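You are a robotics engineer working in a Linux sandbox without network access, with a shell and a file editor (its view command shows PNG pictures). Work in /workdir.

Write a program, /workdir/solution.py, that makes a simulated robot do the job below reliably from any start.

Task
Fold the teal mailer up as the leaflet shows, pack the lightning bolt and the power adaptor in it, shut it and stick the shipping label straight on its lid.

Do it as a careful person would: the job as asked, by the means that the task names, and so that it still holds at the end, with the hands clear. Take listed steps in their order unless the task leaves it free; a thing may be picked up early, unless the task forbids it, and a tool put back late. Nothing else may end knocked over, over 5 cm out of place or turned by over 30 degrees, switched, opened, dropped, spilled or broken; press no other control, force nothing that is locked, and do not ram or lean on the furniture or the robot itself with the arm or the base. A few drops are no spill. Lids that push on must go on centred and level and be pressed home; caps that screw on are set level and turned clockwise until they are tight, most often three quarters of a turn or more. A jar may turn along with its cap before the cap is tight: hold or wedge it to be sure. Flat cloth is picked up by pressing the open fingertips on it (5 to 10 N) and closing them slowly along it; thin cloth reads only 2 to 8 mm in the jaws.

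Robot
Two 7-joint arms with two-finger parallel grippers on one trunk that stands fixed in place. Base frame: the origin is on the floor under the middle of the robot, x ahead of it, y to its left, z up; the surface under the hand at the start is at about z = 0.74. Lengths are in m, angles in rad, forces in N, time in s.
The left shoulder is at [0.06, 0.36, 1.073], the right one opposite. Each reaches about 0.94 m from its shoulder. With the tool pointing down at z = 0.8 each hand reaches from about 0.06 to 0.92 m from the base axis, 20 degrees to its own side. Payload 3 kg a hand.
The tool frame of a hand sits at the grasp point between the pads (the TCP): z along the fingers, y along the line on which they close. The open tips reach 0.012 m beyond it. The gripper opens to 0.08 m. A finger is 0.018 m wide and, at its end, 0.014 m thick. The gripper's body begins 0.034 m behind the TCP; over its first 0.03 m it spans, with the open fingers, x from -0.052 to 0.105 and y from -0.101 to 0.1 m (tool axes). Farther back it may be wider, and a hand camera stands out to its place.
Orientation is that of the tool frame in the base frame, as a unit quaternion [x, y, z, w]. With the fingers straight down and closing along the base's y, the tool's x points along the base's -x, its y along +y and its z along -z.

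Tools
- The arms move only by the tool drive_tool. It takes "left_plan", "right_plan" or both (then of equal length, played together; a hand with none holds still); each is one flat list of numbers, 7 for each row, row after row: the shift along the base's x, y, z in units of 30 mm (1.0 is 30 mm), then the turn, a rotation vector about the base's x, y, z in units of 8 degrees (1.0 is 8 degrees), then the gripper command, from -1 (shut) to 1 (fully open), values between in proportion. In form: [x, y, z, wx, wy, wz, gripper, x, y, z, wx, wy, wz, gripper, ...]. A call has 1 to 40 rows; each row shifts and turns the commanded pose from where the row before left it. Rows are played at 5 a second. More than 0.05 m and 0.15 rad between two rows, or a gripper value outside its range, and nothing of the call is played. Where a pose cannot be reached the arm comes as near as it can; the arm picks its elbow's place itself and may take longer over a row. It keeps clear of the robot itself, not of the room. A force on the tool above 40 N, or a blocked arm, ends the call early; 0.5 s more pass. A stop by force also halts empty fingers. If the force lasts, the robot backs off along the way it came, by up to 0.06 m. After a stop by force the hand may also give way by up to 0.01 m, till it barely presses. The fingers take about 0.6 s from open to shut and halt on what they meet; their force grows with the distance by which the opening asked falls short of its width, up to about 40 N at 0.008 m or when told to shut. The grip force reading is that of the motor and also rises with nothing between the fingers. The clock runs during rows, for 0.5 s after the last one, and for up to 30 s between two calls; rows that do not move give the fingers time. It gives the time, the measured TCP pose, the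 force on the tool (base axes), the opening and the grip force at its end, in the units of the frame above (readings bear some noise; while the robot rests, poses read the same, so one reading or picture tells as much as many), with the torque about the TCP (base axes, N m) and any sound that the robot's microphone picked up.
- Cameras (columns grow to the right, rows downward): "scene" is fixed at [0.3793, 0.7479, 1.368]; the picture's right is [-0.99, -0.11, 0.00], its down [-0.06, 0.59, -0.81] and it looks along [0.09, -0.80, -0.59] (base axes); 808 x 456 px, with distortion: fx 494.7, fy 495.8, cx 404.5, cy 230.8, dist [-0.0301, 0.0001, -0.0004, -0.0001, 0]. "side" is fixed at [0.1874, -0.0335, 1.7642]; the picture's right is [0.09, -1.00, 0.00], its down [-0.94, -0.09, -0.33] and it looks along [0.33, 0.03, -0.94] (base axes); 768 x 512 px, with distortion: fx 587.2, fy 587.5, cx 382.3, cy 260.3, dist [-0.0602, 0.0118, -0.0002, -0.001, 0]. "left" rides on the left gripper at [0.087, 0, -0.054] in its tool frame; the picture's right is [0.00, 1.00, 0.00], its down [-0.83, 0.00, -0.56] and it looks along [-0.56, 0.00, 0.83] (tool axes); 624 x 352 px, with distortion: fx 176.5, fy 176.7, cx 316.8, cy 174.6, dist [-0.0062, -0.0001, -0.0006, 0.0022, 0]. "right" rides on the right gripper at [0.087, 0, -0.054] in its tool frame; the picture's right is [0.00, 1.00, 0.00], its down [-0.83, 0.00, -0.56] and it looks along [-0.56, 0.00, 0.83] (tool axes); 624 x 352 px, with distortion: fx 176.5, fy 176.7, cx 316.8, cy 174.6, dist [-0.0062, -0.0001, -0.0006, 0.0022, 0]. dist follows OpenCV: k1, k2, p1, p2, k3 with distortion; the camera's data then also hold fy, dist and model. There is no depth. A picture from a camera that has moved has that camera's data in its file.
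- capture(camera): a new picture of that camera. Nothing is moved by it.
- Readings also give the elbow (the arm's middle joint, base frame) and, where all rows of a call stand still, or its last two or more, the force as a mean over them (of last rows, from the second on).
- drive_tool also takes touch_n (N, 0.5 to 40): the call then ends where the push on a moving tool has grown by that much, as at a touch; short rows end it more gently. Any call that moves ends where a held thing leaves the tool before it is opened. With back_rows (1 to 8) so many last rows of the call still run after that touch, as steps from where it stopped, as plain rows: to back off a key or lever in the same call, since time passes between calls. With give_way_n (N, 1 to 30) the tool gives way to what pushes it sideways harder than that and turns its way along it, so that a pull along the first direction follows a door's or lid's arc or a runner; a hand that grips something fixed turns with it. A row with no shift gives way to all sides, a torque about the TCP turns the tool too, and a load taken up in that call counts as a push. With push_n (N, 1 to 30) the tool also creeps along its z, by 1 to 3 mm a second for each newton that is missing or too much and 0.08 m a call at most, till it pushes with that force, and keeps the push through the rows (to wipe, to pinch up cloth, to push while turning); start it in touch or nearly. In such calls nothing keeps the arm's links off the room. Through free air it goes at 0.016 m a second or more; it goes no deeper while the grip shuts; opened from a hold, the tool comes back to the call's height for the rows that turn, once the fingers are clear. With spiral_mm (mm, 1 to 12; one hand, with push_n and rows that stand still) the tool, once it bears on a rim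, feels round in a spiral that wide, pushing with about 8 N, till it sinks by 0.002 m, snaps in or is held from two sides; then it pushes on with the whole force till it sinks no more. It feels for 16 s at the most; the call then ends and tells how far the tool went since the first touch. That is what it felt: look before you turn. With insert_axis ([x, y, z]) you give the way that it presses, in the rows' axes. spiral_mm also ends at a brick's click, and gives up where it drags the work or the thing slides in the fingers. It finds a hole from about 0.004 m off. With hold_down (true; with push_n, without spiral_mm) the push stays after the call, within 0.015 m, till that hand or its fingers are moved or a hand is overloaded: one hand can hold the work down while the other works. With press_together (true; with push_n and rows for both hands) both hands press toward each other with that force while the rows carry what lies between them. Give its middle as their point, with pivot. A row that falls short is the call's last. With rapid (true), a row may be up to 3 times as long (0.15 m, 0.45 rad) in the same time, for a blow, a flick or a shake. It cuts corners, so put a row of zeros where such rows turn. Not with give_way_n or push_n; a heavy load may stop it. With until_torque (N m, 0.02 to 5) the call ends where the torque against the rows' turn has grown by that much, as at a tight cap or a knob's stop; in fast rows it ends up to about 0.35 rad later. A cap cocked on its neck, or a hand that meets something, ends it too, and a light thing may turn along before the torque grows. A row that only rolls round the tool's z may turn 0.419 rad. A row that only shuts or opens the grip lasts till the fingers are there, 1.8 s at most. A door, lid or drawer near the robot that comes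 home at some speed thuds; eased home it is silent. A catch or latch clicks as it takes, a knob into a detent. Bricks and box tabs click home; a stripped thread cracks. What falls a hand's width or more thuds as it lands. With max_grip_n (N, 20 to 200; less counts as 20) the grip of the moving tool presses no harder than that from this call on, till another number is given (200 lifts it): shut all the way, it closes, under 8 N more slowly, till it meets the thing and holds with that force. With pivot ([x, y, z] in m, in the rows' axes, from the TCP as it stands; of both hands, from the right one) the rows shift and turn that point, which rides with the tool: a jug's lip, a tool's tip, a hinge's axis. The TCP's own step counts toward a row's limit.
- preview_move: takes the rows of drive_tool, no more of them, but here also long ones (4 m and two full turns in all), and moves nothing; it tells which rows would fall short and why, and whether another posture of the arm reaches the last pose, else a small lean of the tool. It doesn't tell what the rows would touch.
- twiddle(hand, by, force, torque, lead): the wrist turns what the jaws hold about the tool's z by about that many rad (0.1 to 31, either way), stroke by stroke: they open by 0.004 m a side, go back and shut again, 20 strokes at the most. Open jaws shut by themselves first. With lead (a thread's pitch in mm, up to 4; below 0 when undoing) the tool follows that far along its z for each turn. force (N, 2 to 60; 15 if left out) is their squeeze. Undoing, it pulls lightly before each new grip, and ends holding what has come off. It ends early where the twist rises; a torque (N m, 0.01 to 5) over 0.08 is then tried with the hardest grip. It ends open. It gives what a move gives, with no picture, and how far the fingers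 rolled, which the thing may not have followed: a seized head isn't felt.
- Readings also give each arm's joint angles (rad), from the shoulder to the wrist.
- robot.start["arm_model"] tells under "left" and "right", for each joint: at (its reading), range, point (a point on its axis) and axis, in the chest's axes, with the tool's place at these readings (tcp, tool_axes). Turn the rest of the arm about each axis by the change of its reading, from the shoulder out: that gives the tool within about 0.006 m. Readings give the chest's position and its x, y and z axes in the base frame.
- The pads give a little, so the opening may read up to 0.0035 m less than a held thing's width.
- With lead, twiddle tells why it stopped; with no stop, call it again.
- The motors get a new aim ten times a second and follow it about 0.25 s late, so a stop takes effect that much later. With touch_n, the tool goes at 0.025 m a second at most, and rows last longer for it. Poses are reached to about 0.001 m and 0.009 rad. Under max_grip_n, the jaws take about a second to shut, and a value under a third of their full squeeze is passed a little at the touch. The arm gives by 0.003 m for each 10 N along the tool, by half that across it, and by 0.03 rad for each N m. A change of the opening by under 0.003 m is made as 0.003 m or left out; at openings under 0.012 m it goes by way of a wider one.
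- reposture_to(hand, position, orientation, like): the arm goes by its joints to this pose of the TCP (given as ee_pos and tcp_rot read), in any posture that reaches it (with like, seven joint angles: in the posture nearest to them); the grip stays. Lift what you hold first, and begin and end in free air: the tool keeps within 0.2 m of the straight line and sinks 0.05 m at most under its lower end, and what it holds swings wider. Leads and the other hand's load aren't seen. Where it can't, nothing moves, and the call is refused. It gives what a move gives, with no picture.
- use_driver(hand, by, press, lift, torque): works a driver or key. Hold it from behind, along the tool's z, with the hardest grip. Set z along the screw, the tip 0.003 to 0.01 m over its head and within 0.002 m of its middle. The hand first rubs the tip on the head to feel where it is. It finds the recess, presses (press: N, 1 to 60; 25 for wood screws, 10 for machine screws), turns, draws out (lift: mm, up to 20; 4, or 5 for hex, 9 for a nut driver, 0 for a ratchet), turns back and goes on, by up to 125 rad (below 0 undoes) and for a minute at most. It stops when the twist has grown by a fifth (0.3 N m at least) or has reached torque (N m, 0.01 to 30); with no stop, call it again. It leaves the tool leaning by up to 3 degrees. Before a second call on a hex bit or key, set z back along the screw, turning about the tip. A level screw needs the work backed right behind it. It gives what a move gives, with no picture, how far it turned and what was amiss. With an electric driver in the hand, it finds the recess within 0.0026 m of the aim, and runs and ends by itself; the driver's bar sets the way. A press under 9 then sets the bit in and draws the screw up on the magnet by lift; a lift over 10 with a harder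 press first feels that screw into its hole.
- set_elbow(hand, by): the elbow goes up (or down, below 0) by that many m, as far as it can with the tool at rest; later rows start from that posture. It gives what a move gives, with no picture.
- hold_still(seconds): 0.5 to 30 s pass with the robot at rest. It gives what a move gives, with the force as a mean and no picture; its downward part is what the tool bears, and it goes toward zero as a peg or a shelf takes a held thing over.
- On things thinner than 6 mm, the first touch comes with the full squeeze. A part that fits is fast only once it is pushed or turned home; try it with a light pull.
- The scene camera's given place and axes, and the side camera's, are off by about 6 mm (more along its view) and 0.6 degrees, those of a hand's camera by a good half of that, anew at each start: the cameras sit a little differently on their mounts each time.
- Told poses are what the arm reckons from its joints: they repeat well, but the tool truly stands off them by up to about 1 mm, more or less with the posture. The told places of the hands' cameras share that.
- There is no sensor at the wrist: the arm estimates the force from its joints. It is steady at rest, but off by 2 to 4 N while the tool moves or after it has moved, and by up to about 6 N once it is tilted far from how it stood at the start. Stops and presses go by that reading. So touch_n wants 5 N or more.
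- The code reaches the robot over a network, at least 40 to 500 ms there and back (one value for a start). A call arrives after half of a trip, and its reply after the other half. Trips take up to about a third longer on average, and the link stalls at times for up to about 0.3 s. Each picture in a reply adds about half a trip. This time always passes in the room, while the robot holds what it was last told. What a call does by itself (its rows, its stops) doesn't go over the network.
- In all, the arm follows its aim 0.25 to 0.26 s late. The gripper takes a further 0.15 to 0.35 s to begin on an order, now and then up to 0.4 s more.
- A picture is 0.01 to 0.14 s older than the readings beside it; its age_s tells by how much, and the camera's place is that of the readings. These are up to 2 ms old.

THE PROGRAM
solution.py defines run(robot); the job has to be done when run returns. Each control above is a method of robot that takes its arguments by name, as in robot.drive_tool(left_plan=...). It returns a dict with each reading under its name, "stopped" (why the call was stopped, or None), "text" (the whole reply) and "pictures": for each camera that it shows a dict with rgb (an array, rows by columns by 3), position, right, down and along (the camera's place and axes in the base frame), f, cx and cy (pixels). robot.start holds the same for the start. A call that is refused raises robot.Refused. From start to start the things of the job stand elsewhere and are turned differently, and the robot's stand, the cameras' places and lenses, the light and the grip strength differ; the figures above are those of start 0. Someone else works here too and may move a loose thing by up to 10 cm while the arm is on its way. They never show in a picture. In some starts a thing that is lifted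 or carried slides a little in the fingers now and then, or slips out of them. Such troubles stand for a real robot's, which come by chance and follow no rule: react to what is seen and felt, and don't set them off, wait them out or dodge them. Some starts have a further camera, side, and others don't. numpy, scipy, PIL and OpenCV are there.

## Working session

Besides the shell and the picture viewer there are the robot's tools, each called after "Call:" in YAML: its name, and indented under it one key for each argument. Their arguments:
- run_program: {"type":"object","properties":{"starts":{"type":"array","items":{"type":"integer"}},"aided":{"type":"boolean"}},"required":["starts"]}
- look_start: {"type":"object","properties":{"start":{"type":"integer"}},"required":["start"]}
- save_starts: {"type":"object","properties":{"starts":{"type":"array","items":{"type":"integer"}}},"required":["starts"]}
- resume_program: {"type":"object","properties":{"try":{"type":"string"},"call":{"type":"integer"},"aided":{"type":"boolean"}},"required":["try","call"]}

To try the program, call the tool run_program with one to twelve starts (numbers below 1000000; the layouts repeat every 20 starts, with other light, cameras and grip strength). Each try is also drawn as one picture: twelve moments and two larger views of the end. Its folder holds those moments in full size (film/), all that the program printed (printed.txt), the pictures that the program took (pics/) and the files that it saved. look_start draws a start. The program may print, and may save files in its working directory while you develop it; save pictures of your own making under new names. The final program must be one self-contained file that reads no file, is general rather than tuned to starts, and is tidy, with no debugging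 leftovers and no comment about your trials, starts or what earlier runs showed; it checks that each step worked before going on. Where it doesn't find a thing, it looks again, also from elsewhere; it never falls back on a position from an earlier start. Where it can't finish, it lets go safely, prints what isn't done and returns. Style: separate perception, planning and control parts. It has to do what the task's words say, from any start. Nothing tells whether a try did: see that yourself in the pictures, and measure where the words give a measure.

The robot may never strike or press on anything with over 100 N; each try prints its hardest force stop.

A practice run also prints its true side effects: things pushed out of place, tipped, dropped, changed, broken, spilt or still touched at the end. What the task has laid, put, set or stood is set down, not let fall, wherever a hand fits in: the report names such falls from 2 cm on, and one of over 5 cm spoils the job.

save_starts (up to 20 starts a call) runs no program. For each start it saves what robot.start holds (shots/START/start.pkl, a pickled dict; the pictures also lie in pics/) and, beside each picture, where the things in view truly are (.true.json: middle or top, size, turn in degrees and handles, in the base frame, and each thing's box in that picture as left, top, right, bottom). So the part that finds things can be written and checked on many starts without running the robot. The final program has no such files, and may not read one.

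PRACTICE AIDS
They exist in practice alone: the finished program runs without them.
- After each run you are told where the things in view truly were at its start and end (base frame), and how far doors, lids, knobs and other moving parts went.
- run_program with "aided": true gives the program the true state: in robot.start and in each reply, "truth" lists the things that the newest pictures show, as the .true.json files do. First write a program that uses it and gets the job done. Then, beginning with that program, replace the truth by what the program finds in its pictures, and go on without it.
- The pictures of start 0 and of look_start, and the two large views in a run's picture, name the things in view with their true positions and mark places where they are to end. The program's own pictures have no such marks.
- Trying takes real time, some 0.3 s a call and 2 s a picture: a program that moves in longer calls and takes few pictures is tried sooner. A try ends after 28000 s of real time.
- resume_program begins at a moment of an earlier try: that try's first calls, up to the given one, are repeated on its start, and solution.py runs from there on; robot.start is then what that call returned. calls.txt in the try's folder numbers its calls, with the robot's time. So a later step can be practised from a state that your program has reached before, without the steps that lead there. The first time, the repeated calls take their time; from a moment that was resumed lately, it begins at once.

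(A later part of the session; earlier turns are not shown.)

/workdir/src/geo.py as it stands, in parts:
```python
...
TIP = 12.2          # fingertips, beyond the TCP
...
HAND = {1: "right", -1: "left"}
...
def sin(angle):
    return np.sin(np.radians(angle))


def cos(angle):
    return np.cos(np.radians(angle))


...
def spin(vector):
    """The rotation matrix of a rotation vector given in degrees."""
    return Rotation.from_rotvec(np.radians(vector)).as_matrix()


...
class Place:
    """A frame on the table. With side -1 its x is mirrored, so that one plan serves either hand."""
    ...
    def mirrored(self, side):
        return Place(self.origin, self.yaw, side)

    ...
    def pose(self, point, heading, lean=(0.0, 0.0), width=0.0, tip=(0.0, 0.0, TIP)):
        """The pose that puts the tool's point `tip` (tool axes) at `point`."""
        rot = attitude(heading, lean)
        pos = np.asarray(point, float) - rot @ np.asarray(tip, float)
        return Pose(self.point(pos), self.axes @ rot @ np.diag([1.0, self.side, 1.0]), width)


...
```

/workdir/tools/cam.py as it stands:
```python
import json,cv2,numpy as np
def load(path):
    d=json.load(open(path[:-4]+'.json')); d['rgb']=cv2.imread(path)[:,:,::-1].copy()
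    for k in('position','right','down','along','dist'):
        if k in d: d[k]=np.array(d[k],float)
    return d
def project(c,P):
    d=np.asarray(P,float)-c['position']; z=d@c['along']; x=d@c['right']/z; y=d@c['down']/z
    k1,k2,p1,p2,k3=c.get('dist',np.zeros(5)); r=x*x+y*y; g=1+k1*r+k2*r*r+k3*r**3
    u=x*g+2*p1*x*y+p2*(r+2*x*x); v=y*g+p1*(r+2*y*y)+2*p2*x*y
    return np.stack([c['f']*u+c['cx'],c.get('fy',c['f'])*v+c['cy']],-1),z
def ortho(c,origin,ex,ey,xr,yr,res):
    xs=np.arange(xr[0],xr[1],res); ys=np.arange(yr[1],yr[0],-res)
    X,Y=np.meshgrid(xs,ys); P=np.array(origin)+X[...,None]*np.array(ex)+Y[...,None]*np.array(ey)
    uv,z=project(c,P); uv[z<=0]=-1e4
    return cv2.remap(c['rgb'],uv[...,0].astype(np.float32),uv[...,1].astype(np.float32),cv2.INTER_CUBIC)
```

Call:
run_program:
  starts: [16]
  aided: true

```text
start 16: the program crashed; ended at 16 s after 7 calls; force stops 1, the hardest at 40 N; side effects: order box is still touched; picture: runs/011_start16/film.png
truly, at the start (base frame, m): teal mailer middle [0.423, 0.002, 0.741], turned -82.0 degrees; lightning bolt middle [0.537, 0.267, 0.748], turned -145.0 degrees; teal mailer inside top [0.427, 0.002, 0.743], turned -82.0 degrees; power adaptor middle [0.549, 0.404, 0.751], turned 160.0 degrees; shipping label middle [0.602, -0.355, 0.815], turned -65.0 degrees; label feeder middle [0.637, -0.339, 0.777], turned -65.0 degrees; teal mailer left lid wing middle [0.582, 0.13, 0.741], turned to 0.0 degrees (shut 90.0, open 0.0); teal mailer right back ear middle [0.525, -0.1, 0.741], turned to 0.0 degrees (shut 90.0, open 0.0); teal mailer right inner wall middle [0.45, -0.191, 0.741], turned to 0.0 degrees (shut 90.0, open 0.0); teal mailer right wall top middle [0.445, -0.157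, 0.741], turned to 0.0 degrees (shut 90.0, open 0.0); teal mailer left back ear middle [0.493, 0.127, 0.741], turned to 0.0 degrees (shut 90.0, open 0.0); teal mailer right lid wing middle [0.611, -0.079, 0.741], turned to 0.0 degrees (shut 90.0, open 0.0); teal mailer right outer wall middle [0.44, -0.122, 0.741], turned to -0.0 degrees (shut 90.0, open 0.0); teal mailer left inner wall middle [0.397, 0.194, 0.741], turned to 0.0 degrees (shut 90.0, open 0.0); pink neon reel middle [0.875, 0.38, 0.758], turned 12.0 degrees; teal mailer left wall top middle [0.401, 0.16, 0.741], turned to 0.0 degrees (shut 90.0, open 0.0)
truly, at the end (base frame, m): teal mailer middle [0.425, 0.002, 0.742], turned -82.0 degrees; lightning bolt middle [0.537, 0.267, 0.748], turned -145.0 degrees; teal mailer inside top [0.429, 0.002, 0.743], turned -82.0 degrees; power adaptor middle [0.549, 0.404, 0.751], turned 160.0 degrees; shipping label middle [0.602, -0.355, 0.815], turned -65.0 degrees; teal mailer front wall middle [0.339, -0.01, 0.742], turned to 0.1 degrees (shut 90.0, open 0.0); teal mailer left front ear middle [0.324, 0.104, 0.742], turned to 0.0 degrees (shut 90.0, open 0.0); teal mailer left outer wall middle [0.409, 0.126, 0.742], turned to 0.3 degrees (shut 90.0, open 0.0); teal mailer right front ear middle [0.355, -0.124, 0.742], turned to 0.0 degrees (shut 90.0, open 0.0); teal mailer left wall top middle [0.404, 0.16, 0.742], turned to -0.1 degrees (shut 90.0, open 0.0); teal mailer back wall middle [0.513, 0.014, 0.742], turned to -0.0 degrees (shut 90.0, open 0.0); teal mailer right outer wall middle [0.442, -0.122, 0.742], turned to 0.0 degrees (shut 90.0, open 0.0); teal mailer left inner wall middle [0.4, 0.194, 0.742], turned to -0.0 degrees (shut 90.0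, open 0.0); teal mailer left back ear middle [0.496, 0.127, 0.742], turned to 0.0 degrees (shut 90.0, open 0.0); teal mailer right wall top middle [0.447, -0.157, 0.742], turned to -0.0 degrees (shut 90.0, open 0.0); teal mailer right back ear middle [0.527, -0.101, 0.742], turned to 0.0 degrees (shut 90.0, open 0.0)
truly, parts that move: teal mailer left lid wing turns from 90 (shut) to 0 (open) degrees: 0 at the start, 0 to 0 on the way, 0 at the end; teal mailer right back ear turns from 90 (shut) to 0 (open) degrees: 0 at the start, 0 to 0 on the way, 0 at the end; teal mailer right inner wall turns from 90 (shut) to 0 (open) degrees: 0 at the start, 0 to 0 on the way, 0 at the end; teal mailer right wall top turns from 90 (shut) to 0 (open) degrees: 0 at the start, 0 to 0 on the way, -0 at the end; teal mailer left back ear turns from 90 (shut) to 0 (open) degrees: 0 at the start, 0 to 0 on the way, 0 at the end; teal mailer right lid wing turns from 90 (shut) to 0 (open) degrees: 0 at the start, 0 to 0 on the way, 0 at the end; teal mailer right outer wall turns from 90 (shut) to 0 (open) degrees: -0 at the start, -0 to 0.2 on the way, 0 at the end; teal mailer left inner wall turns from 90 (shut) to 0 (open) degrees: 0 at the start, 0 to 0 on the way, -0 at the end
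5 above: l[-34.9 -88.3  17.2] w80.0 F[ 1.2 -0.5  0.4] box[0. 0. 1.] -82/0 
8 pressed: l[-34.4 -87.   12.7] w79.8 F[-3.1 -1.6 17.9] box[0. 0. 1.] -82/0 
11 closed: l[-33.7 -86.2  13.1] w66.6 F[-2.5 -1.5 15.9] box[ 1. -0.  1.] -82/0 
13 6: l[-33.6 -85.2  18.1] w63.2 F[-1.9 -1.1 12.9] box[1. 1. 1.] -82/0 fw=9
Traceback (most recent call last):
  File "solution.py", line 221, in run
    a.go(h,opened(a.told[h],w),jaws(F,x,-39-(65-w)*.6,z,l,w,w+3),turn=2); d.rep(l,h)
    ~~~~^^^^^^^^^^^^^^^^^^^^^^^^^^^^^^^^^^^^^^^^^^^^^^^^^^^^^^^^^^^^^^^^
  File "solution.py", line 165, in go
    return self.go_both({hand: path}, **options)
           ~~~~~~~~~~~~^^^^^^^^^^^^^^^^^^^^^^^^^
  File "solution.py", line 171, in go_both
    raise Trouble("a move was stopped: " + str(stopped)[:120])
<run_path>.Trouble: a move was stopped: stopped in row 5 (left hand): the force on the tool passed its limit at 40 N (the readings are from after the stop); the
```

```bash
cd /workdir; cat src/old/e4.py; cut -c1-170 runs/006_start16/printed.txt | head -5; for r in 004 005; do echo $r; cut -c1-170 runs/${r}_*/printed.txt | head -30; done; cat src/old/e3.py
```

```text
def run(robot):
    b=Bot(robot); b.cap('side'); B=Blank(b.truth()); print(B.o,np.degrees(B.yaw))
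    RL=tool([0,0,-1],B.d(-1,0,0))
    R=tool([0,0,-1],B.d(0,-1,0))
    h='right'
    b.go(h,[(B.p(150,-125,200),R,0)])
    b.go('left',[(B.p(-100,110,200),RL,0)])
    RL=rot(B.d(1,0,0),-15)@tool([0,0,-1],B.d(0,1,0))
    b.go('left',[(B.p(30,100,150),RL,0),(B.p(30,100,20),RL,0)])
    b.go('left',[(B.p(30,100,20),RL,0)]*3,push_n=22,hold_down=True); print(b.pose('left')[0],b.F('left'))
    c=(-8.7,0,12.2)
    def pt(y,z): return (at(B.p(30,y,z),R,c),R,0)
    def rep(n): 
        p,Q=b.pose(h); print(n,B.loc(p+Q@np.array(c)/1000).round(1),b.F(h),B.loc(b.pose('left')[0]).round(1),b.F('left'),b.angles())
    b.go(h,[pt(-124,150),pt(-124,3)])
    b.go(h,[pt(-124,-2)],step=0.001,touch_n=5)
    z0=B.loc(b.pose(h)[0])[2]-12.2; print('z0',z0)
    b.go(h,[pt(-121,z0+0.5)],step=0.002)
    b.cap('right'); rep('down')
    def arc(a0,a1):
        p,Q=b.pose(h); q=B.loc(p+Q@np.array(c)/1000)
        v=np.array([q[1]+56.3,q[2]-1.5]); L=np.linalg.norm(v); a=np.arctan2(v[1],-v[0])
        pts=[pt(-56.3-L*np.cos(a+t),1.5+L*np.sin(a+t)) for t in np.radians(np.linspace(0,a1-a0,6))]
        m=np.radians((a0+a1)/2)
        b.go(h,pts,push_n=7,insert_axis=[float(x) for x in B.d(0,np.cos(m),-np.sin(m))]); rep(a1)
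    arc(0,0)
    for a in range(0,90,15): arc(a,a+15)
    b.cap('right')
    p,_=b.pose(h); b.go(h,[(p+[0,0,0.03],R,0)]); rep('rel')
    for i in range(3): b.wait(3); rep('wait')
    b.cap('right'); b.cap('scene')
[0.426 0.003 0.74 ] -83.0
[0.4707 0.0078 0.7581] [-4.3  0.5 16.1]
a [ 30.2 -94.2  34.9] [-10.5  -0.8   6.8] [ 1.2 -0.6 15.1] ([0.429, 0.003, 0.741], -82.0, 0) fw=51
60 [ 30.3 -81.6  42.4] [-5.9 -0.2  2.6] [ 0.9 -0.6 15.5] ([0.429, 0.003, 0.741], -82.0, 0) fw=64
60 [ 30.3 -81.5  42.5] [-5.3  0.2  2.6] [ 1.  -0.6 15.4] ([0.429, 0.003, 0.741], -82.0, 0) fw=65
004
[0.4232 0.0016 0.74  ] -82.12659316027103
[0.4182 0.042  0.7554] [-1.8  1.9 12. ]
STOP stopped in row 7 (right hand): the force on the tool changed by as much as was asked; the commanded pose now lies on the row's line, as far along as the tool got
z0 0.29999999999995985
224 [224.9   0.5   0.4] [-2.  -0.2  0.9] [-1.   0.7  9.2] ([0.423, 0.001, 0.741], -82.0, 0) 
223 [224.1  -0.4   0.3] [-0.6 -5.5  2.4] [-1.2  1.5  9.8] ([0.423, 0.002, 0.741], -82.0, 0) 
222 [222.3   0.1   0.3] [ 1.3 -7.5 -0.4] [-0.7  3.3  9.2] ([0.423, 0.004, 0.741], -82.0, 0) 
221.5 [222.    0.2   1. ] [ 0.8 -6.6  0.3] [0.2 3.6 7.4] ([0.423, 0.004, 0.741], -82.0, 0) 
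221 [221.4   0.1   0.2] [-0.4 -6.3  0.5] [-1.1  4.   9.7] ([0.423, 0.004, 0.741], -82.0, 0) 
3 [220.7  -0.1   4.2] [-0.8 -5.2  0.4] [-0.8  4.8  9.5] ([0.423, 0.005, 0.741], -82.0, 0) row=2
6 [220.5  -0.3   5.9] [ 0.5 -6.7 -1.3] [-1.2  4.3  9.5] ([0.423, 0.005, 0.741], -82.0, 0) row=2
10 [220.1   0.   10.8] [ 0.7 -6.5  0.7] [-1.3  4.5 10. ] ([0.423, 0.005, 0.741], -82.0, 0) riw=2 row=3 rwt=2
15 [219.2  -0.1  15.6] [ 0.7 -6.6 -1.1] [-1.5  5.  10.4] ([0.423, 0.005, 0.741], -82.0, 0) riw=5 row=2 rwt=5
20 [215.4   0.8  21. ] [-1.5 -1.6  0.3] [-0.9  1.   8.1] ([0.423, 0.007, 0.741], -82.0, 0) 
30 [212.8   0.5  31. ] [-1.  -1.   0.2] [-1.6  1.4  8.7] ([0.423, 0.007, 0.741], -82.0, 0) 
40 [205.8   0.3  40.4] [ 0.  -1.2  0. ] [-1.6  1.7  9.3] ([0.423, 0.007, 0.741], -82.0, 0) 
end [205.8   0.3  40.4] [ 0.  -1.2  0. ] [-1.6  1.7  9.3] ([0.423, 0.007, 0.741], -82.0, 0) 
005
[0.4232 0.0016 0.74  ] -82.12659316027103
[ 0.5249 -0.0144  0.7568] [-2.5  2.5 22.1]
STOP stopped in row 5 (right hand): the force on the tool changed by as much as was asked; the commanded pose now lies on the row's line, as far along as the tool got
z0 0.19999999999997087
down [  30.4 -120.8    0.8] [-0.7 -0.6  1.6] [29.9 98.6 16.8] [-2.8  2.6 22.7] ([0.423, 0.002, 0.742], -82.0, 0) 
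0 [  30.5 -119.     0.7] [-6.4 -0.9  1. ] [30.1 99.  16.8] [-2.6  2.3 23.9] ([0.424, 0.002, 0.742], -82.0, 0) 
15 [  29.6 -117.8   15.9] [-8.7 -0.8 -0.5] [30.2 99.5 17. ] [-1.5  2.  22.5] ([0.424, 0.002, 0.746], -82.0, 4) bw=4 fw=1
30 [  30.1 -114.8   32.3] [-11.3  -1.3   0.5] [ 30.3 100.1  16.9] [ 0.3  1.7 21.7] ([0.426, 0.002, 0.75], -82.0, 9) bw=9 fw=4
45 [  30.2 -109.3   47.5] [-19.3  -2.5   2.2] [ 30.4 101.4  17. ] [ 2.6  2.4 22.9] ([0.427, 0.002, 0.753], -82.0, 11) bw=11 fw=11
60 [ 29.5 -94.6  64.5] [-9.7 -1.3  3.3] [ 30.6 102.1  16.9] [ 4.2  1.7 21.3] ([0.428, 0.002, 0.75], -83.0, 9) bw=9 fw=38 row=1
75 [ 30.  -73.4  69.5] [0.3 0.5 0.8] [ 30.6 102.1  16.9] [ 3.7  1.7 21.6] ([0.427, 0.002, 0.742], -83.0, 0) fw=22
90 [ 29.8 -55.1  65.3] [-1.3  0.8  0.5] [ 30.6 102.1  16.9] [ 3.5  2.  21.8] ([0.427, 0.002, 0.742], -83.0, 0) fw=22
rel [ 30.1 -55.6  74.7] [-1.5  1.8 -0.7] [ 30.6 102.   16.9] [ 3.   1.7 22.7] ([0.427, 0.002, 0.742], -83.0, 0) fw=22
wait [ 30.  -55.6  74.6] [-1.3  1.7 -0.4] [ 30.6 102.   16.9] [ 3.4  1.6 21.8] ([0.427, 0.002, 0.742], -83.0, 0) fw=22
wait [ 30.  -55.6  74.6] [-1.3  1.6 -0.4] [ 30.6 102.   16.9] [ 3.2  1.6 21.8] ([0.427, 0.002, 0.742], -83.0, 0) fw=22
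wait [ 30.  -55.6  74.6] [-1.5  1.9 -0.5] [ 30.7 101.9  16.9] [ 3.1  1.6 21.8] ([0.427, 0.002, 0.742], -83.0, 0) fw=22
def run(robot):
    b=Bot(robot); B=Blank(b.truth()); print(B.o,np.degrees(B.yaw))
    RL=tool([0,0,-1],B.d(-1,0,0))
    b.go('left',[(B.p(-40,0,150),RL,0),(B.p(-40,0,18),RL,0)])
    b.go('left',[(B.p(-40,0,18),RL,0)]*3,push_n=10,hold_down=True); print(b.pose('left')[0],b.F('left'))
    h='right'
    R=tool([0,0,-1],B.d(-1,0,0))
    c=(8.7,0,12.2)
    def pt(x,z,tilt=0):
        Q=rot(B.d(0,1,0),tilt)@R
        return (at(B.p(x,0,z),Q,c),Q,0)
    b.go(h,[pt(228,150),pt(228,4)])
    b.go(h,[pt(228,-2)],step=0.001,touch_n=5)
    z0=B.loc(b.pose(h)[0])[2]-12.2; print('z0',z0)
    b.cap('right')
    def rep(n): 
        p,Q=b.pose(h); print(n,B.loc(p+Q@np.array(c)/1000).round(1),b.F(h),b.F('left'),b.angles())
    b.go(h,[pt(228,z0+0.3)])
    for x in (224,223,222,221.5,221):
        b.go(h,[pt(x,z0+0.3)],step=0.002); rep(x)
    for z in (3,6,10,15,20,30,40):
        x=221-(60-np.sqrt(60**2-z*z))
        b.go(h,[pt(x,z0+0.3+z)],step=0.002); 
        if z in (6,20,40): b.cap('right')
        rep(z)
    b.cap('scene'); rep('end')
```

```bash
cd /workdir; python3 - <<'E'
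import json,glob,pickle,numpy as np,cv2,sys
sys.path.insert(0,'tools')
from cam import *
# average several side/scene views, aligned in the blank frame
ims=[]
for s,cam in [(8,'side'),(9,'side'),(10,'side'),(16,'side'),(17,'side'),(18,'side'),(15,'side'),(4,'side'),(2,'side')]:
    f=f'shots/{s}/pics/000_{cam}.png'; c=load(f)
    t=[t for t in json.load(open(f[:-4]+'.true.json'))['things'] if t['name']=='teal mailer'][0]; a=np.radians(t['yaw'])
    o=ortho(c,[*t['centre'][:2],0.743],[np.cos(a),np.sin(a),0],[-np.sin(a),np.cos(a),0],(-0.25,0.25),(-0.15,0.31),0.0005).astype(np.float32)
    ims.append(o)
def feat(o): return cv2.GaussianBlur((o[...,1]-o[...,0])/(o.sum(-1)+30),(0,0),2)
ref=feat(ims[3]); out=[]
for o in ims:
    W=np.eye(3,dtype=np.float32)
    _,W=cv2.findTransformECC(cv2.GaussianBlur(ref,(0,0),8),cv2.GaussianBlur(feat(o),(0,0),8),W,cv2.MOTION_HOMOGRAPHY)
    _,W=cv2.findTransformECC(ref,feat(o),W,cv2.MOTION_HOMOGRAPHY)
    out.append(cv2.warpPerspective(o,W,o.shape[1::-1],flags=cv2.WARP_INVERSE_MAP|cv2.INTER_CUBIC))
m=np.mean(out,0); m=m+1.5*(m-cv2.GaussianBlur(m,(0,0),3))
cv2.imwrite('view/m.png',np.clip(m*1.2,0,255)[:,:,::-1])
E
```

```text
[ WARN:0@4.441] global loadsave.cpp:1063 imwrite_ Unsupported depth image for selected encoder is fallbacked to CV_8U.
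```

View /workdir/view/m.png

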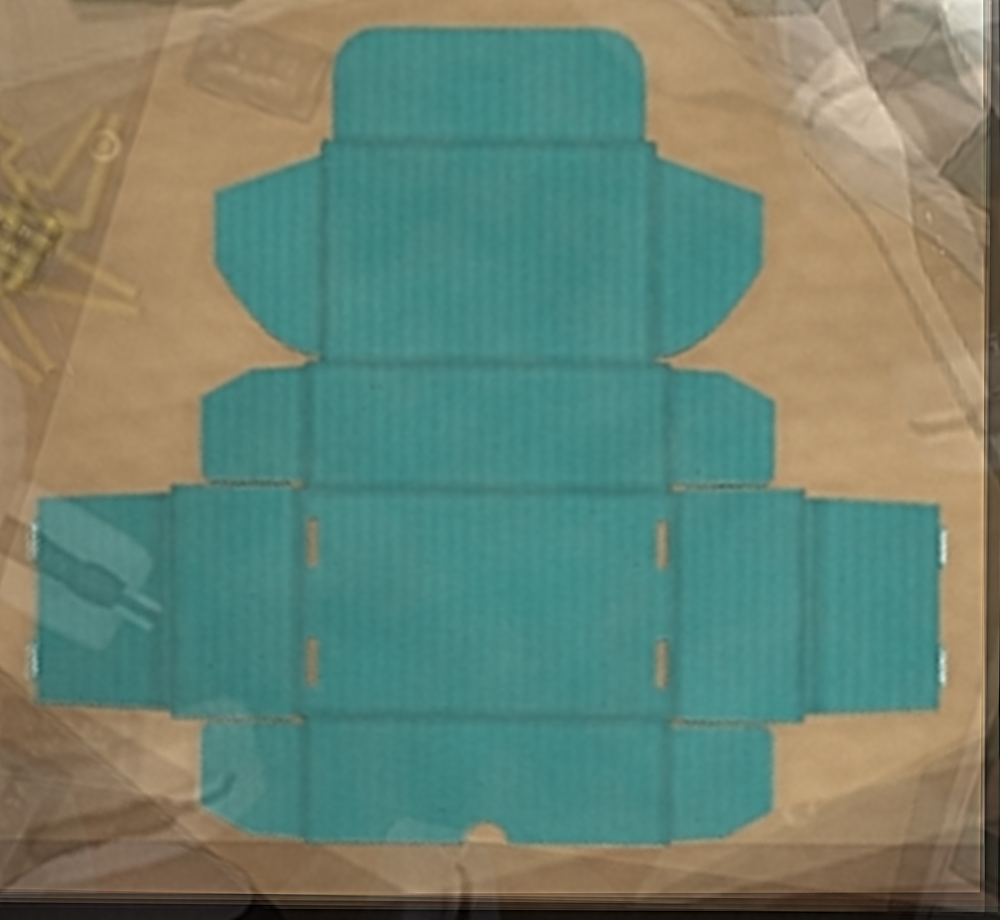

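```bash
cd /workdir && cat > src/card.py <<'E'

# ======================================================================================
# The mailer. Its frame: the middle of its floor, y toward the lid, z up from the table.
# ======================================================================================

CARD = 3.0
MID = CARD / 2
HALF_DEPTH = 56.3     # front and back creases
EAR_X = 90.0
SIDE_X = 93.2
WALL = 63.1           # every wall's height, crease to crease
TOP_Z = MID + WALL
LID = 109.7
TUCK = 56.0
WING_X = 82.0

Panel = namedtuple("Panel", "parent hinge outward outline")


def flat_panels():
    def both_ways(half):
        return half + [(-x, y) for x, y in reversed(half)]

    panels = {
        "floor": Panel(None, None, None, both_ways([(93.2, -56.3), (93.2, 56.3)])),
        "front": Panel("floor", (0, -56.3), (0, -1), both_ways([(90, -56.3), (90, -119.3), (11, -119.3), (7, -111.5)])),
        "back": Panel("floor", (0, 56.3), (0, 1), both_ways([(90, 56.3), (90, 119.4)])),
        "lid": Panel("back", (0, 119.4), (0, 1), both_ways([(82, 119.4), (82, 229.1)])),
        "tuck": Panel("lid", (0, 229.1), (0, 1), both_ways([(77.5, 229.1), (76, 266), (71, 279), (59, 285)])),
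    }
    ear = [(90, 59), (141, 60), (141, 102), (116, 114.5), (90, 117)]
    for side, name in HAND.items():
        def add(part, parent, hinge, outline):
            panels[f"{name} {part}"] = Panel(parent, (side * hinge, 0), (side, 0), [(side * x, y) for x, y in outline])

        add("front ear", "front", EAR_X, [(x, -y) for x, y in ear])
        add("back ear", "back", EAR_X, ear)
        add("wing", "lid", WING_X, [(82, 121), (97, 125), (112, 136), (125, 152), (134.5, 170), (134.5, 203), (82, 222)])
        add("outer", "floor", SIDE_X, [(93.2, -57.5), (156.3, -57.5), (156.3, 57.5), (93.2, 57.5)])
        add("top", f"{name} outer", 156.3, [(156.3, -54), (163, -54), (163, 54), (156.3, 54)])
        add("inner", f"{name} top", 163, [(163, -54), (222.5, -51), (222.5, 51), (163, 51)])
    return panels


PANELS = flat_panels()


def fold(angles):
    """For each panel, the rotation and shift that take it from the flat sheet to the given crease angles."""
    placed = {"floor": (np.eye(3), np.zeros(3))}
    for name, panel in PANELS.items():
        if panel.parent:
            rot, shift = placed[panel.parent]
            hinge = np.array([*panel.hinge, MID])
            own = spin(np.array([panel.outward[1], -panel.outward[0], 0]) * angles.get(name, 0.0))
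            placed[name] = rot @ own, rot @ (hinge - own @ hinge) + shift
    return placed


def on_panel(angles, name, x, y, off=0.0):
    """Where a point of the flat sheet, `off` above its middle plane, lies once folded."""
    rot, shift = fold(angles)[name]
    return rot @ np.array([x, y, MID + off]) + shift

E
cat > tools/chk.py <<'E'
import sys,numpy as np,cv2
from scipy.spatial import cKDTree
exec(open('/workdir/src/geo.py').read()); exec(open('/workdir/src/card.py').read())
def boxpts(lo,hi,s=5):
    g=[np.linspace(a,b,max(2,int(np.ceil((b-a)/s))+1)) for a,b in zip(lo,hi)]
    P=np.stack(np.meshgrid(*g,indexing='ij'),-1).reshape(-1,3)
    return P[((P==lo)|(P==hi)).any(1)]
def handparts(w):
    f=np.vstack([boxpts((-8.7,w/2,-5),(8.7,w/2+14,12.2),3),boxpts((-10.5,w/2+1,-34),(10.5,w/2+24,-8),4)]); 
    t=np.radians(np.arange(0,360,10)); cyl=np.array([[45*np.cos(a),45*np.sin(a),z] for a in t for z in np.arange(-105,-290,-8)])
    return {'finger':np.vstack([f,f*[1,-1,1]]),'body':np.vstack([boxpts((-20,-101,-50),(20,101,-34)),boxpts((-32,-101,-100),(32,101,-55))]),
      'block':boxpts((-52,-18,-80),(-30,18,-44)),'cam':np.vstack([boxpts((75,-18,-84),(110,18,-47)),boxpts((30,-8,-84),(75,8,-68))]),
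      'link':np.vstack([cyl,boxpts((-25,-90,-155),(25,90,-115),8)])}
def cloud(p): return {k:v@p.rot.T+p.pos for k,v in handparts(p.width).items()}
def panel_dist(P,name,placed):
    rot,sh=placed[name]; Q=(P-sh)@rot; poly=np.array(PANELS[name].outline,float)
    a=poly; b=np.roll(poly,-1,0); e=b-a; q=Q[:,None,:2]-a
    t=np.clip((q*e).sum(-1)/(e*e).sum(-1),0,1); d=np.linalg.norm(q-t[...,None]*e,axis=-1).min(1)
    y=Q[:,1:2]; x=Q[:,0:1]
    with np.errstate(all='ignore'): ins=(((a[:,1]>y)!=(b[:,1]>y))&(x<a[:,0]+(y-a[:,1])*e[:,0]/e[:,1])).sum(1)%2==1
    d[ins]=0
    return np.hypot(d,Q[:,2]-MID)-MID
def check(label,poses,angles,lim=12,shift=(0,0,0)):
    placed={k:(r,s+np.array(shift)) for k,(r,s) in fold(angles).items()}; C=[cloud(p) for p in poses]; out=[]
    for i,c in enumerate(C):
        for k,P in c.items():
            if P[:,2].min()<lim and k!='finger': out.append(f'{i}{k}/table {P[:,2].min():.0f}')
            for n in PANELS:
                d=panel_dist(P,n,placed).min()
                if d<(lim if k!='finger' else 4): out.append(f'{i}{k}/{n} {d:.0f}')
    if len(C)==2:
        best=min((cKDTree(P).query(Q)[0].min(),k,l) for k,P in C[0].items() for l,Q in C[1].items())
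        out.append(f'HH {best[1]}-{best[2]} {best[0]:.0f}')
    print(label,'; '.join(out))
def draw(views,path='/workdir/view/m.png',cols=3,az=-60,el=25,sc=1.0):
    ims=[]
    for poses,angles in views:
        row=[]
        for A,E in ((az,el),):
            r=np.array([-sin(A),cos(A),0]); f=-np.array([cos(A)*cos(E),sin(A)*cos(E),sin(E)]); u=np.cross(r,f)
            im=np.full((420,520,3),255,np.uint8); pr=lambda P:np.stack([260+sc*P@r,330-sc*P@u],-1).astype(np.int32)
            for n,(rot,sh) in fold(angles).items():
                P=np.array([[x,y,MID] for x,y in PANELS[n].outline])@rot.T+sh; cv2.polylines(im,[pr(P)],True,(130,130,0),2)
            for p,col in zip(poses,((0,0,220),(220,0,0))):
                for P in cloud(p).values():
                    for q in pr(P): 
                        if 0<=q[0]<520 and 0<=q[1]<420: im[q[1],q[0]]=col
            ims.append(im)
    while len(ims)%cols: ims.append(ims[0]*0)
    cv2.imwrite(path,np.vstack([np.hstack(ims[i:i+cols]) for i in range(0,len(ims),cols)]))
O=Place([0,0,0],0); M=O.mirrored(-1)
def toward(d,amt): return (amt*cos(d),amt*sin(d))
E
cat > /tmp/t.py <<'E'
exec(open('/workdir/tools/chk.py').read())
hold=O.pose((-25,36,3),120,toward(120,25),40,tip=(8.7,0,TIP))
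for a,y,z in((0,-119.3,0.5),(45,-101,44),(90,-58,40),(115,-40,40)):
    l=O.pose((28,y,z),-60,width=0,tip=(-8.7,14,TIP))
    check(a,[hold,l],{'front':a})
# sweep 1: left finger under left wing, right pinches
def pinch(F,x,a,r=45,w=3,lean=0):
    p=F.pose((x,-56.3-r*cos(a),1.5+r*sin(a)),0,(0,a-90),w,tip=(0,0,0)); return p
for th,la in((10,4),(30,12),(45,18),(60,24)):
    A={'front':90,'back':th,'lid':la}
    q=on_panel(A,'lid',116,186,-24)
    check(('s1',th),[pinch(O,55,90),M.pose(q,180,(50,0))],A)
    check(('s1 y',th),[pinch(O,55,90),M.pose(q,180,(45,10))],A)
E
python3 /tmp/t.py
```

```text
0 0finger/floor 0; 0finger/back 2; 0cam/lid 11; 0cam/left wing 11; 1finger/front -0; HH block-block 86
45 0finger/floor 0; 0finger/back 2; 0cam/lid 11; 0cam/left wing 11; 1finger/front -1; HH block-block 74
90 0finger/floor 0; 0finger/back 2; 0cam/lid 11; 0cam/left wing 11; 1finger/front -1; HH block-block 37
115 0finger/floor 0; 0finger/back 2; 0body/left front ear 10; 0cam/lid 11; 0cam/left wing 11; 1finger/front -1; HH block-block 23
('s1', 10) 0finger/front -0; 1finger/left wing -1; 1block/table 2; HH body-cam 170
('s1 y', 10) 0finger/front -0; 1finger/left wing -1; 1body/table 7; 1body/left wing 11; 1block/table 5; HH body-body 176
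('s1', 30) 0finger/front -0; 1finger/left wing -1; 1body/left wing 12; HH body-body 164
('s1 y', 30) 0finger/front -0; 1finger/left wing -1; HH body-body 169
('s1', 45) 0finger/front -0; 1finger/left wing -1; HH link-cam 158
('s1 y', 45) 0finger/front -0; 1finger/left wing -1; HH link-cam 162
('s1', 60) 0finger/front -0; 1finger/left wing -1; HH link-cam 144
('s1 y', 60) 0finger/front -0; 1finger/left wing 0; HH link-cam 144
```

```bash
cd /workdir && ls && ls src tools runs && cat b.sh && cat src/geo.py src/card.py
```

```text
__pycache__
b.sh
pics
runs
shots
solution.py
src
start0
tools
view
runs:
002_start10
003_start3
004_start16
005_start16
006_start16
007_start6
008_start6
009_start16
010_start16
011_start16

src:
card.py
ctl.py
dev.py
geo.py
old
x1.py

tools:
cam.py
chk.py
geom.py
mont.py
pics.py
summ.py
#!/bin/bash
# usage: b.sh part...   (concatenates src/part.py into solution.py)
cd /workdir; : > solution.py; for p in "$@"; do cat src/$p.py >> solution.py; done; python3 -m py_compile solution.py && echo built
import time
from collections import namedtuple

import cv2
import numpy as np
from scipy.spatial.transform import Rotation

# ======================================================================================
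# Geometry. Lengths are in mm and angles in degrees; only the Arms class speaks metres.
# ======================================================================================

TIP = 12.2          # fingertips, beyond the TCP
HALF_FINGER = 8.7   # half a finger's width
FINGER = 14.0       # a finger's thickness at its end
UP = np.array([0.0, 0.0, 1.0])
HAND = {1: "right", -1: "left"}
SIDE = {"right": 1, "left": -1}

Pose = namedtuple("Pose", "pos rot width")


def sin(angle):
    return np.sin(np.radians(angle))


def cos(angle):
    return np.cos(np.radians(angle))


def wrap(angle, middle=0.0):
    return (angle - middle + 180.0) % 360.0 - 180.0 + middle


def spin(vector):
    """The rotation matrix of a rotation vector given in degrees."""
    return Rotation.from_rotvec(np.radians(vector)).as_matrix()


def attitude(heading, lean=(0.0, 0.0)):
    """The tool pointing down with its camera toward `heading`, then its wrist leant toward +x and +y."""
    upright = np.array([[cos(heading), sin(heading), 0], [sin(heading), -cos(heading), 0], [0, 0, -1]])
    return spin([-lean[1], lean[0], 0]) @ upright


def heading_and_lean(rot):
    """The inverse of attitude()."""
    wrist = -rot[:, 2]
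    flat = np.hypot(wrist[0], wrist[1])
    lean = wrist[:2] / max(flat, 1e-9) * np.degrees(np.arctan2(flat, wrist[2]))
    upright = spin([lean[1], -lean[0], 0]) @ rot
    return np.degrees(np.arctan2(upright[1, 0], upright[0, 0])), lean


class Place:
    """A frame on the table. With side -1 its x is mirrored, so that one plan serves either hand."""

    def __init__(self, origin, yaw, side=1):
        self.origin = np.array(origin, float)
        self.yaw = float(yaw)
        self.side = side
        self.axes = spin(UP * yaw) @ np.diag([side, 1.0, 1.0])

    def mirrored(self, side):
        return Place(self.origin, self.yaw, side)

    def point(self, local):
        return self.origin + np.asarray(local, float) @ self.axes.T

    def local(self, point):
        return (np.asarray(point, float) - self.origin) @ self.axes

    def pose(self, point, heading, lean=(0.0, 0.0), width=0.0, tip=(0.0, 0.0, TIP)):
        """The pose that puts the tool's point `tip` (tool axes) at `point`."""
        rot = attitude(heading, lean)
        pos = np.asarray(point, float) - rot @ np.asarray(tip, float)
        return Pose(self.point(pos), self.axes @ rot @ np.diag([1.0, self.side, 1.0]), width)


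def shifted(pose, by, width=None):
    return Pose(pose.pos + np.asarray(by, float), pose.rot, pose.width if width is None else width)


def opened(pose, width):
    return pose._replace(width=width)


# ======================================================================================
# The mailer. Its frame: the middle of its floor, y toward the lid, z up from the table.
# ======================================================================================

CARD = 3.0
MID = CARD / 2
HALF_DEPTH = 56.3     # front and back creases
EAR_X = 90.0
SIDE_X = 93.2
WALL = 63.1           # every wall's height, crease to crease
TOP_Z = MID + WALL
LID = 109.7
TUCK = 56.0
WING_X = 82.0

Panel = namedtuple("Panel", "parent hinge outward outline")


def flat_panels():
    def both_ways(half):
        return half + [(-x, y) for x, y in reversed(half)]

    panels = {
        "floor": Panel(None, None, None, both_ways([(93.2, -56.3), (93.2, 56.3)])),
        "front": Panel("floor", (0, -56.3), (0, -1), both_ways([(90, -56.3), (90, -119.3), (11, -119.3), (7, -111.5)])),
        "back": Panel("floor", (0, 56.3), (0, 1), both_ways([(90, 56.3), (90, 119.4)])),
        "lid": Panel("back", (0, 119.4), (0, 1), both_ways([(82, 119.4), (82, 229.1)])),
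        "tuck": Panel("lid", (0, 229.1), (0, 1), both_ways([(77.5, 229.1), (76, 266), (71, 279), (59, 285)])),
    }
    ear = [(90, 59), (141, 60), (141, 102), (116, 114.5), (90, 117)]
    for side, name in HAND.items():
        def add(part, parent, hinge, outline):
            panels[f"{name} {part}"] = Panel(parent, (side * hinge, 0), (side, 0), [(side * x, y) for x, y in outline])

        add("front ear", "front", EAR_X, [(x, -y) for x, y in ear])
        add("back ear", "back", EAR_X, ear)
        add("wing", "lid", WING_X, [(82, 121), (97, 125), (112, 136), (125, 152), (134.5, 170), (134.5, 203), (82, 222)])
        add("outer", "floor", SIDE_X, [(93.2, -57.5), (156.3, -57.5), (156.3, 57.5), (93.2, 57.5)])
        add("top", f"{name} outer", 156.3, [(156.3, -54), (163, -54), (163, 54), (156.3, 54)])
        add("inner", f"{name} top", 163, [(163, -54), (222.5, -51), (222.5, 51), (163, 51)])
    return panels


PANELS = flat_panels()


def fold(angles):
    """For each panel, the rotation and shift that take it from the flat sheet to the given crease angles."""
    placed = {"floor": (np.eye(3), np.zeros(3))}
    for name, panel in PANELS.items():
        if panel.parent:
            rot, shift = placed[panel.parent]
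            hinge = np.array([*panel.hinge, MID])
            own = spin(np.array([panel.outward[1], -panel.outward[0], 0]) * angles.get(name, 0.0))
            placed[name] = rot @ own, rot @ (hinge - own @ hinge) + shift
    return placed


def on_panel(angles, name, x, y, off=0.0):
    """Where a point of the flat sheet, `off` above its middle plane, lies once folded."""
    rot, shift = fold(angles)[name]
    return rot @ np.array([x, y, MID + off]) + shift
```

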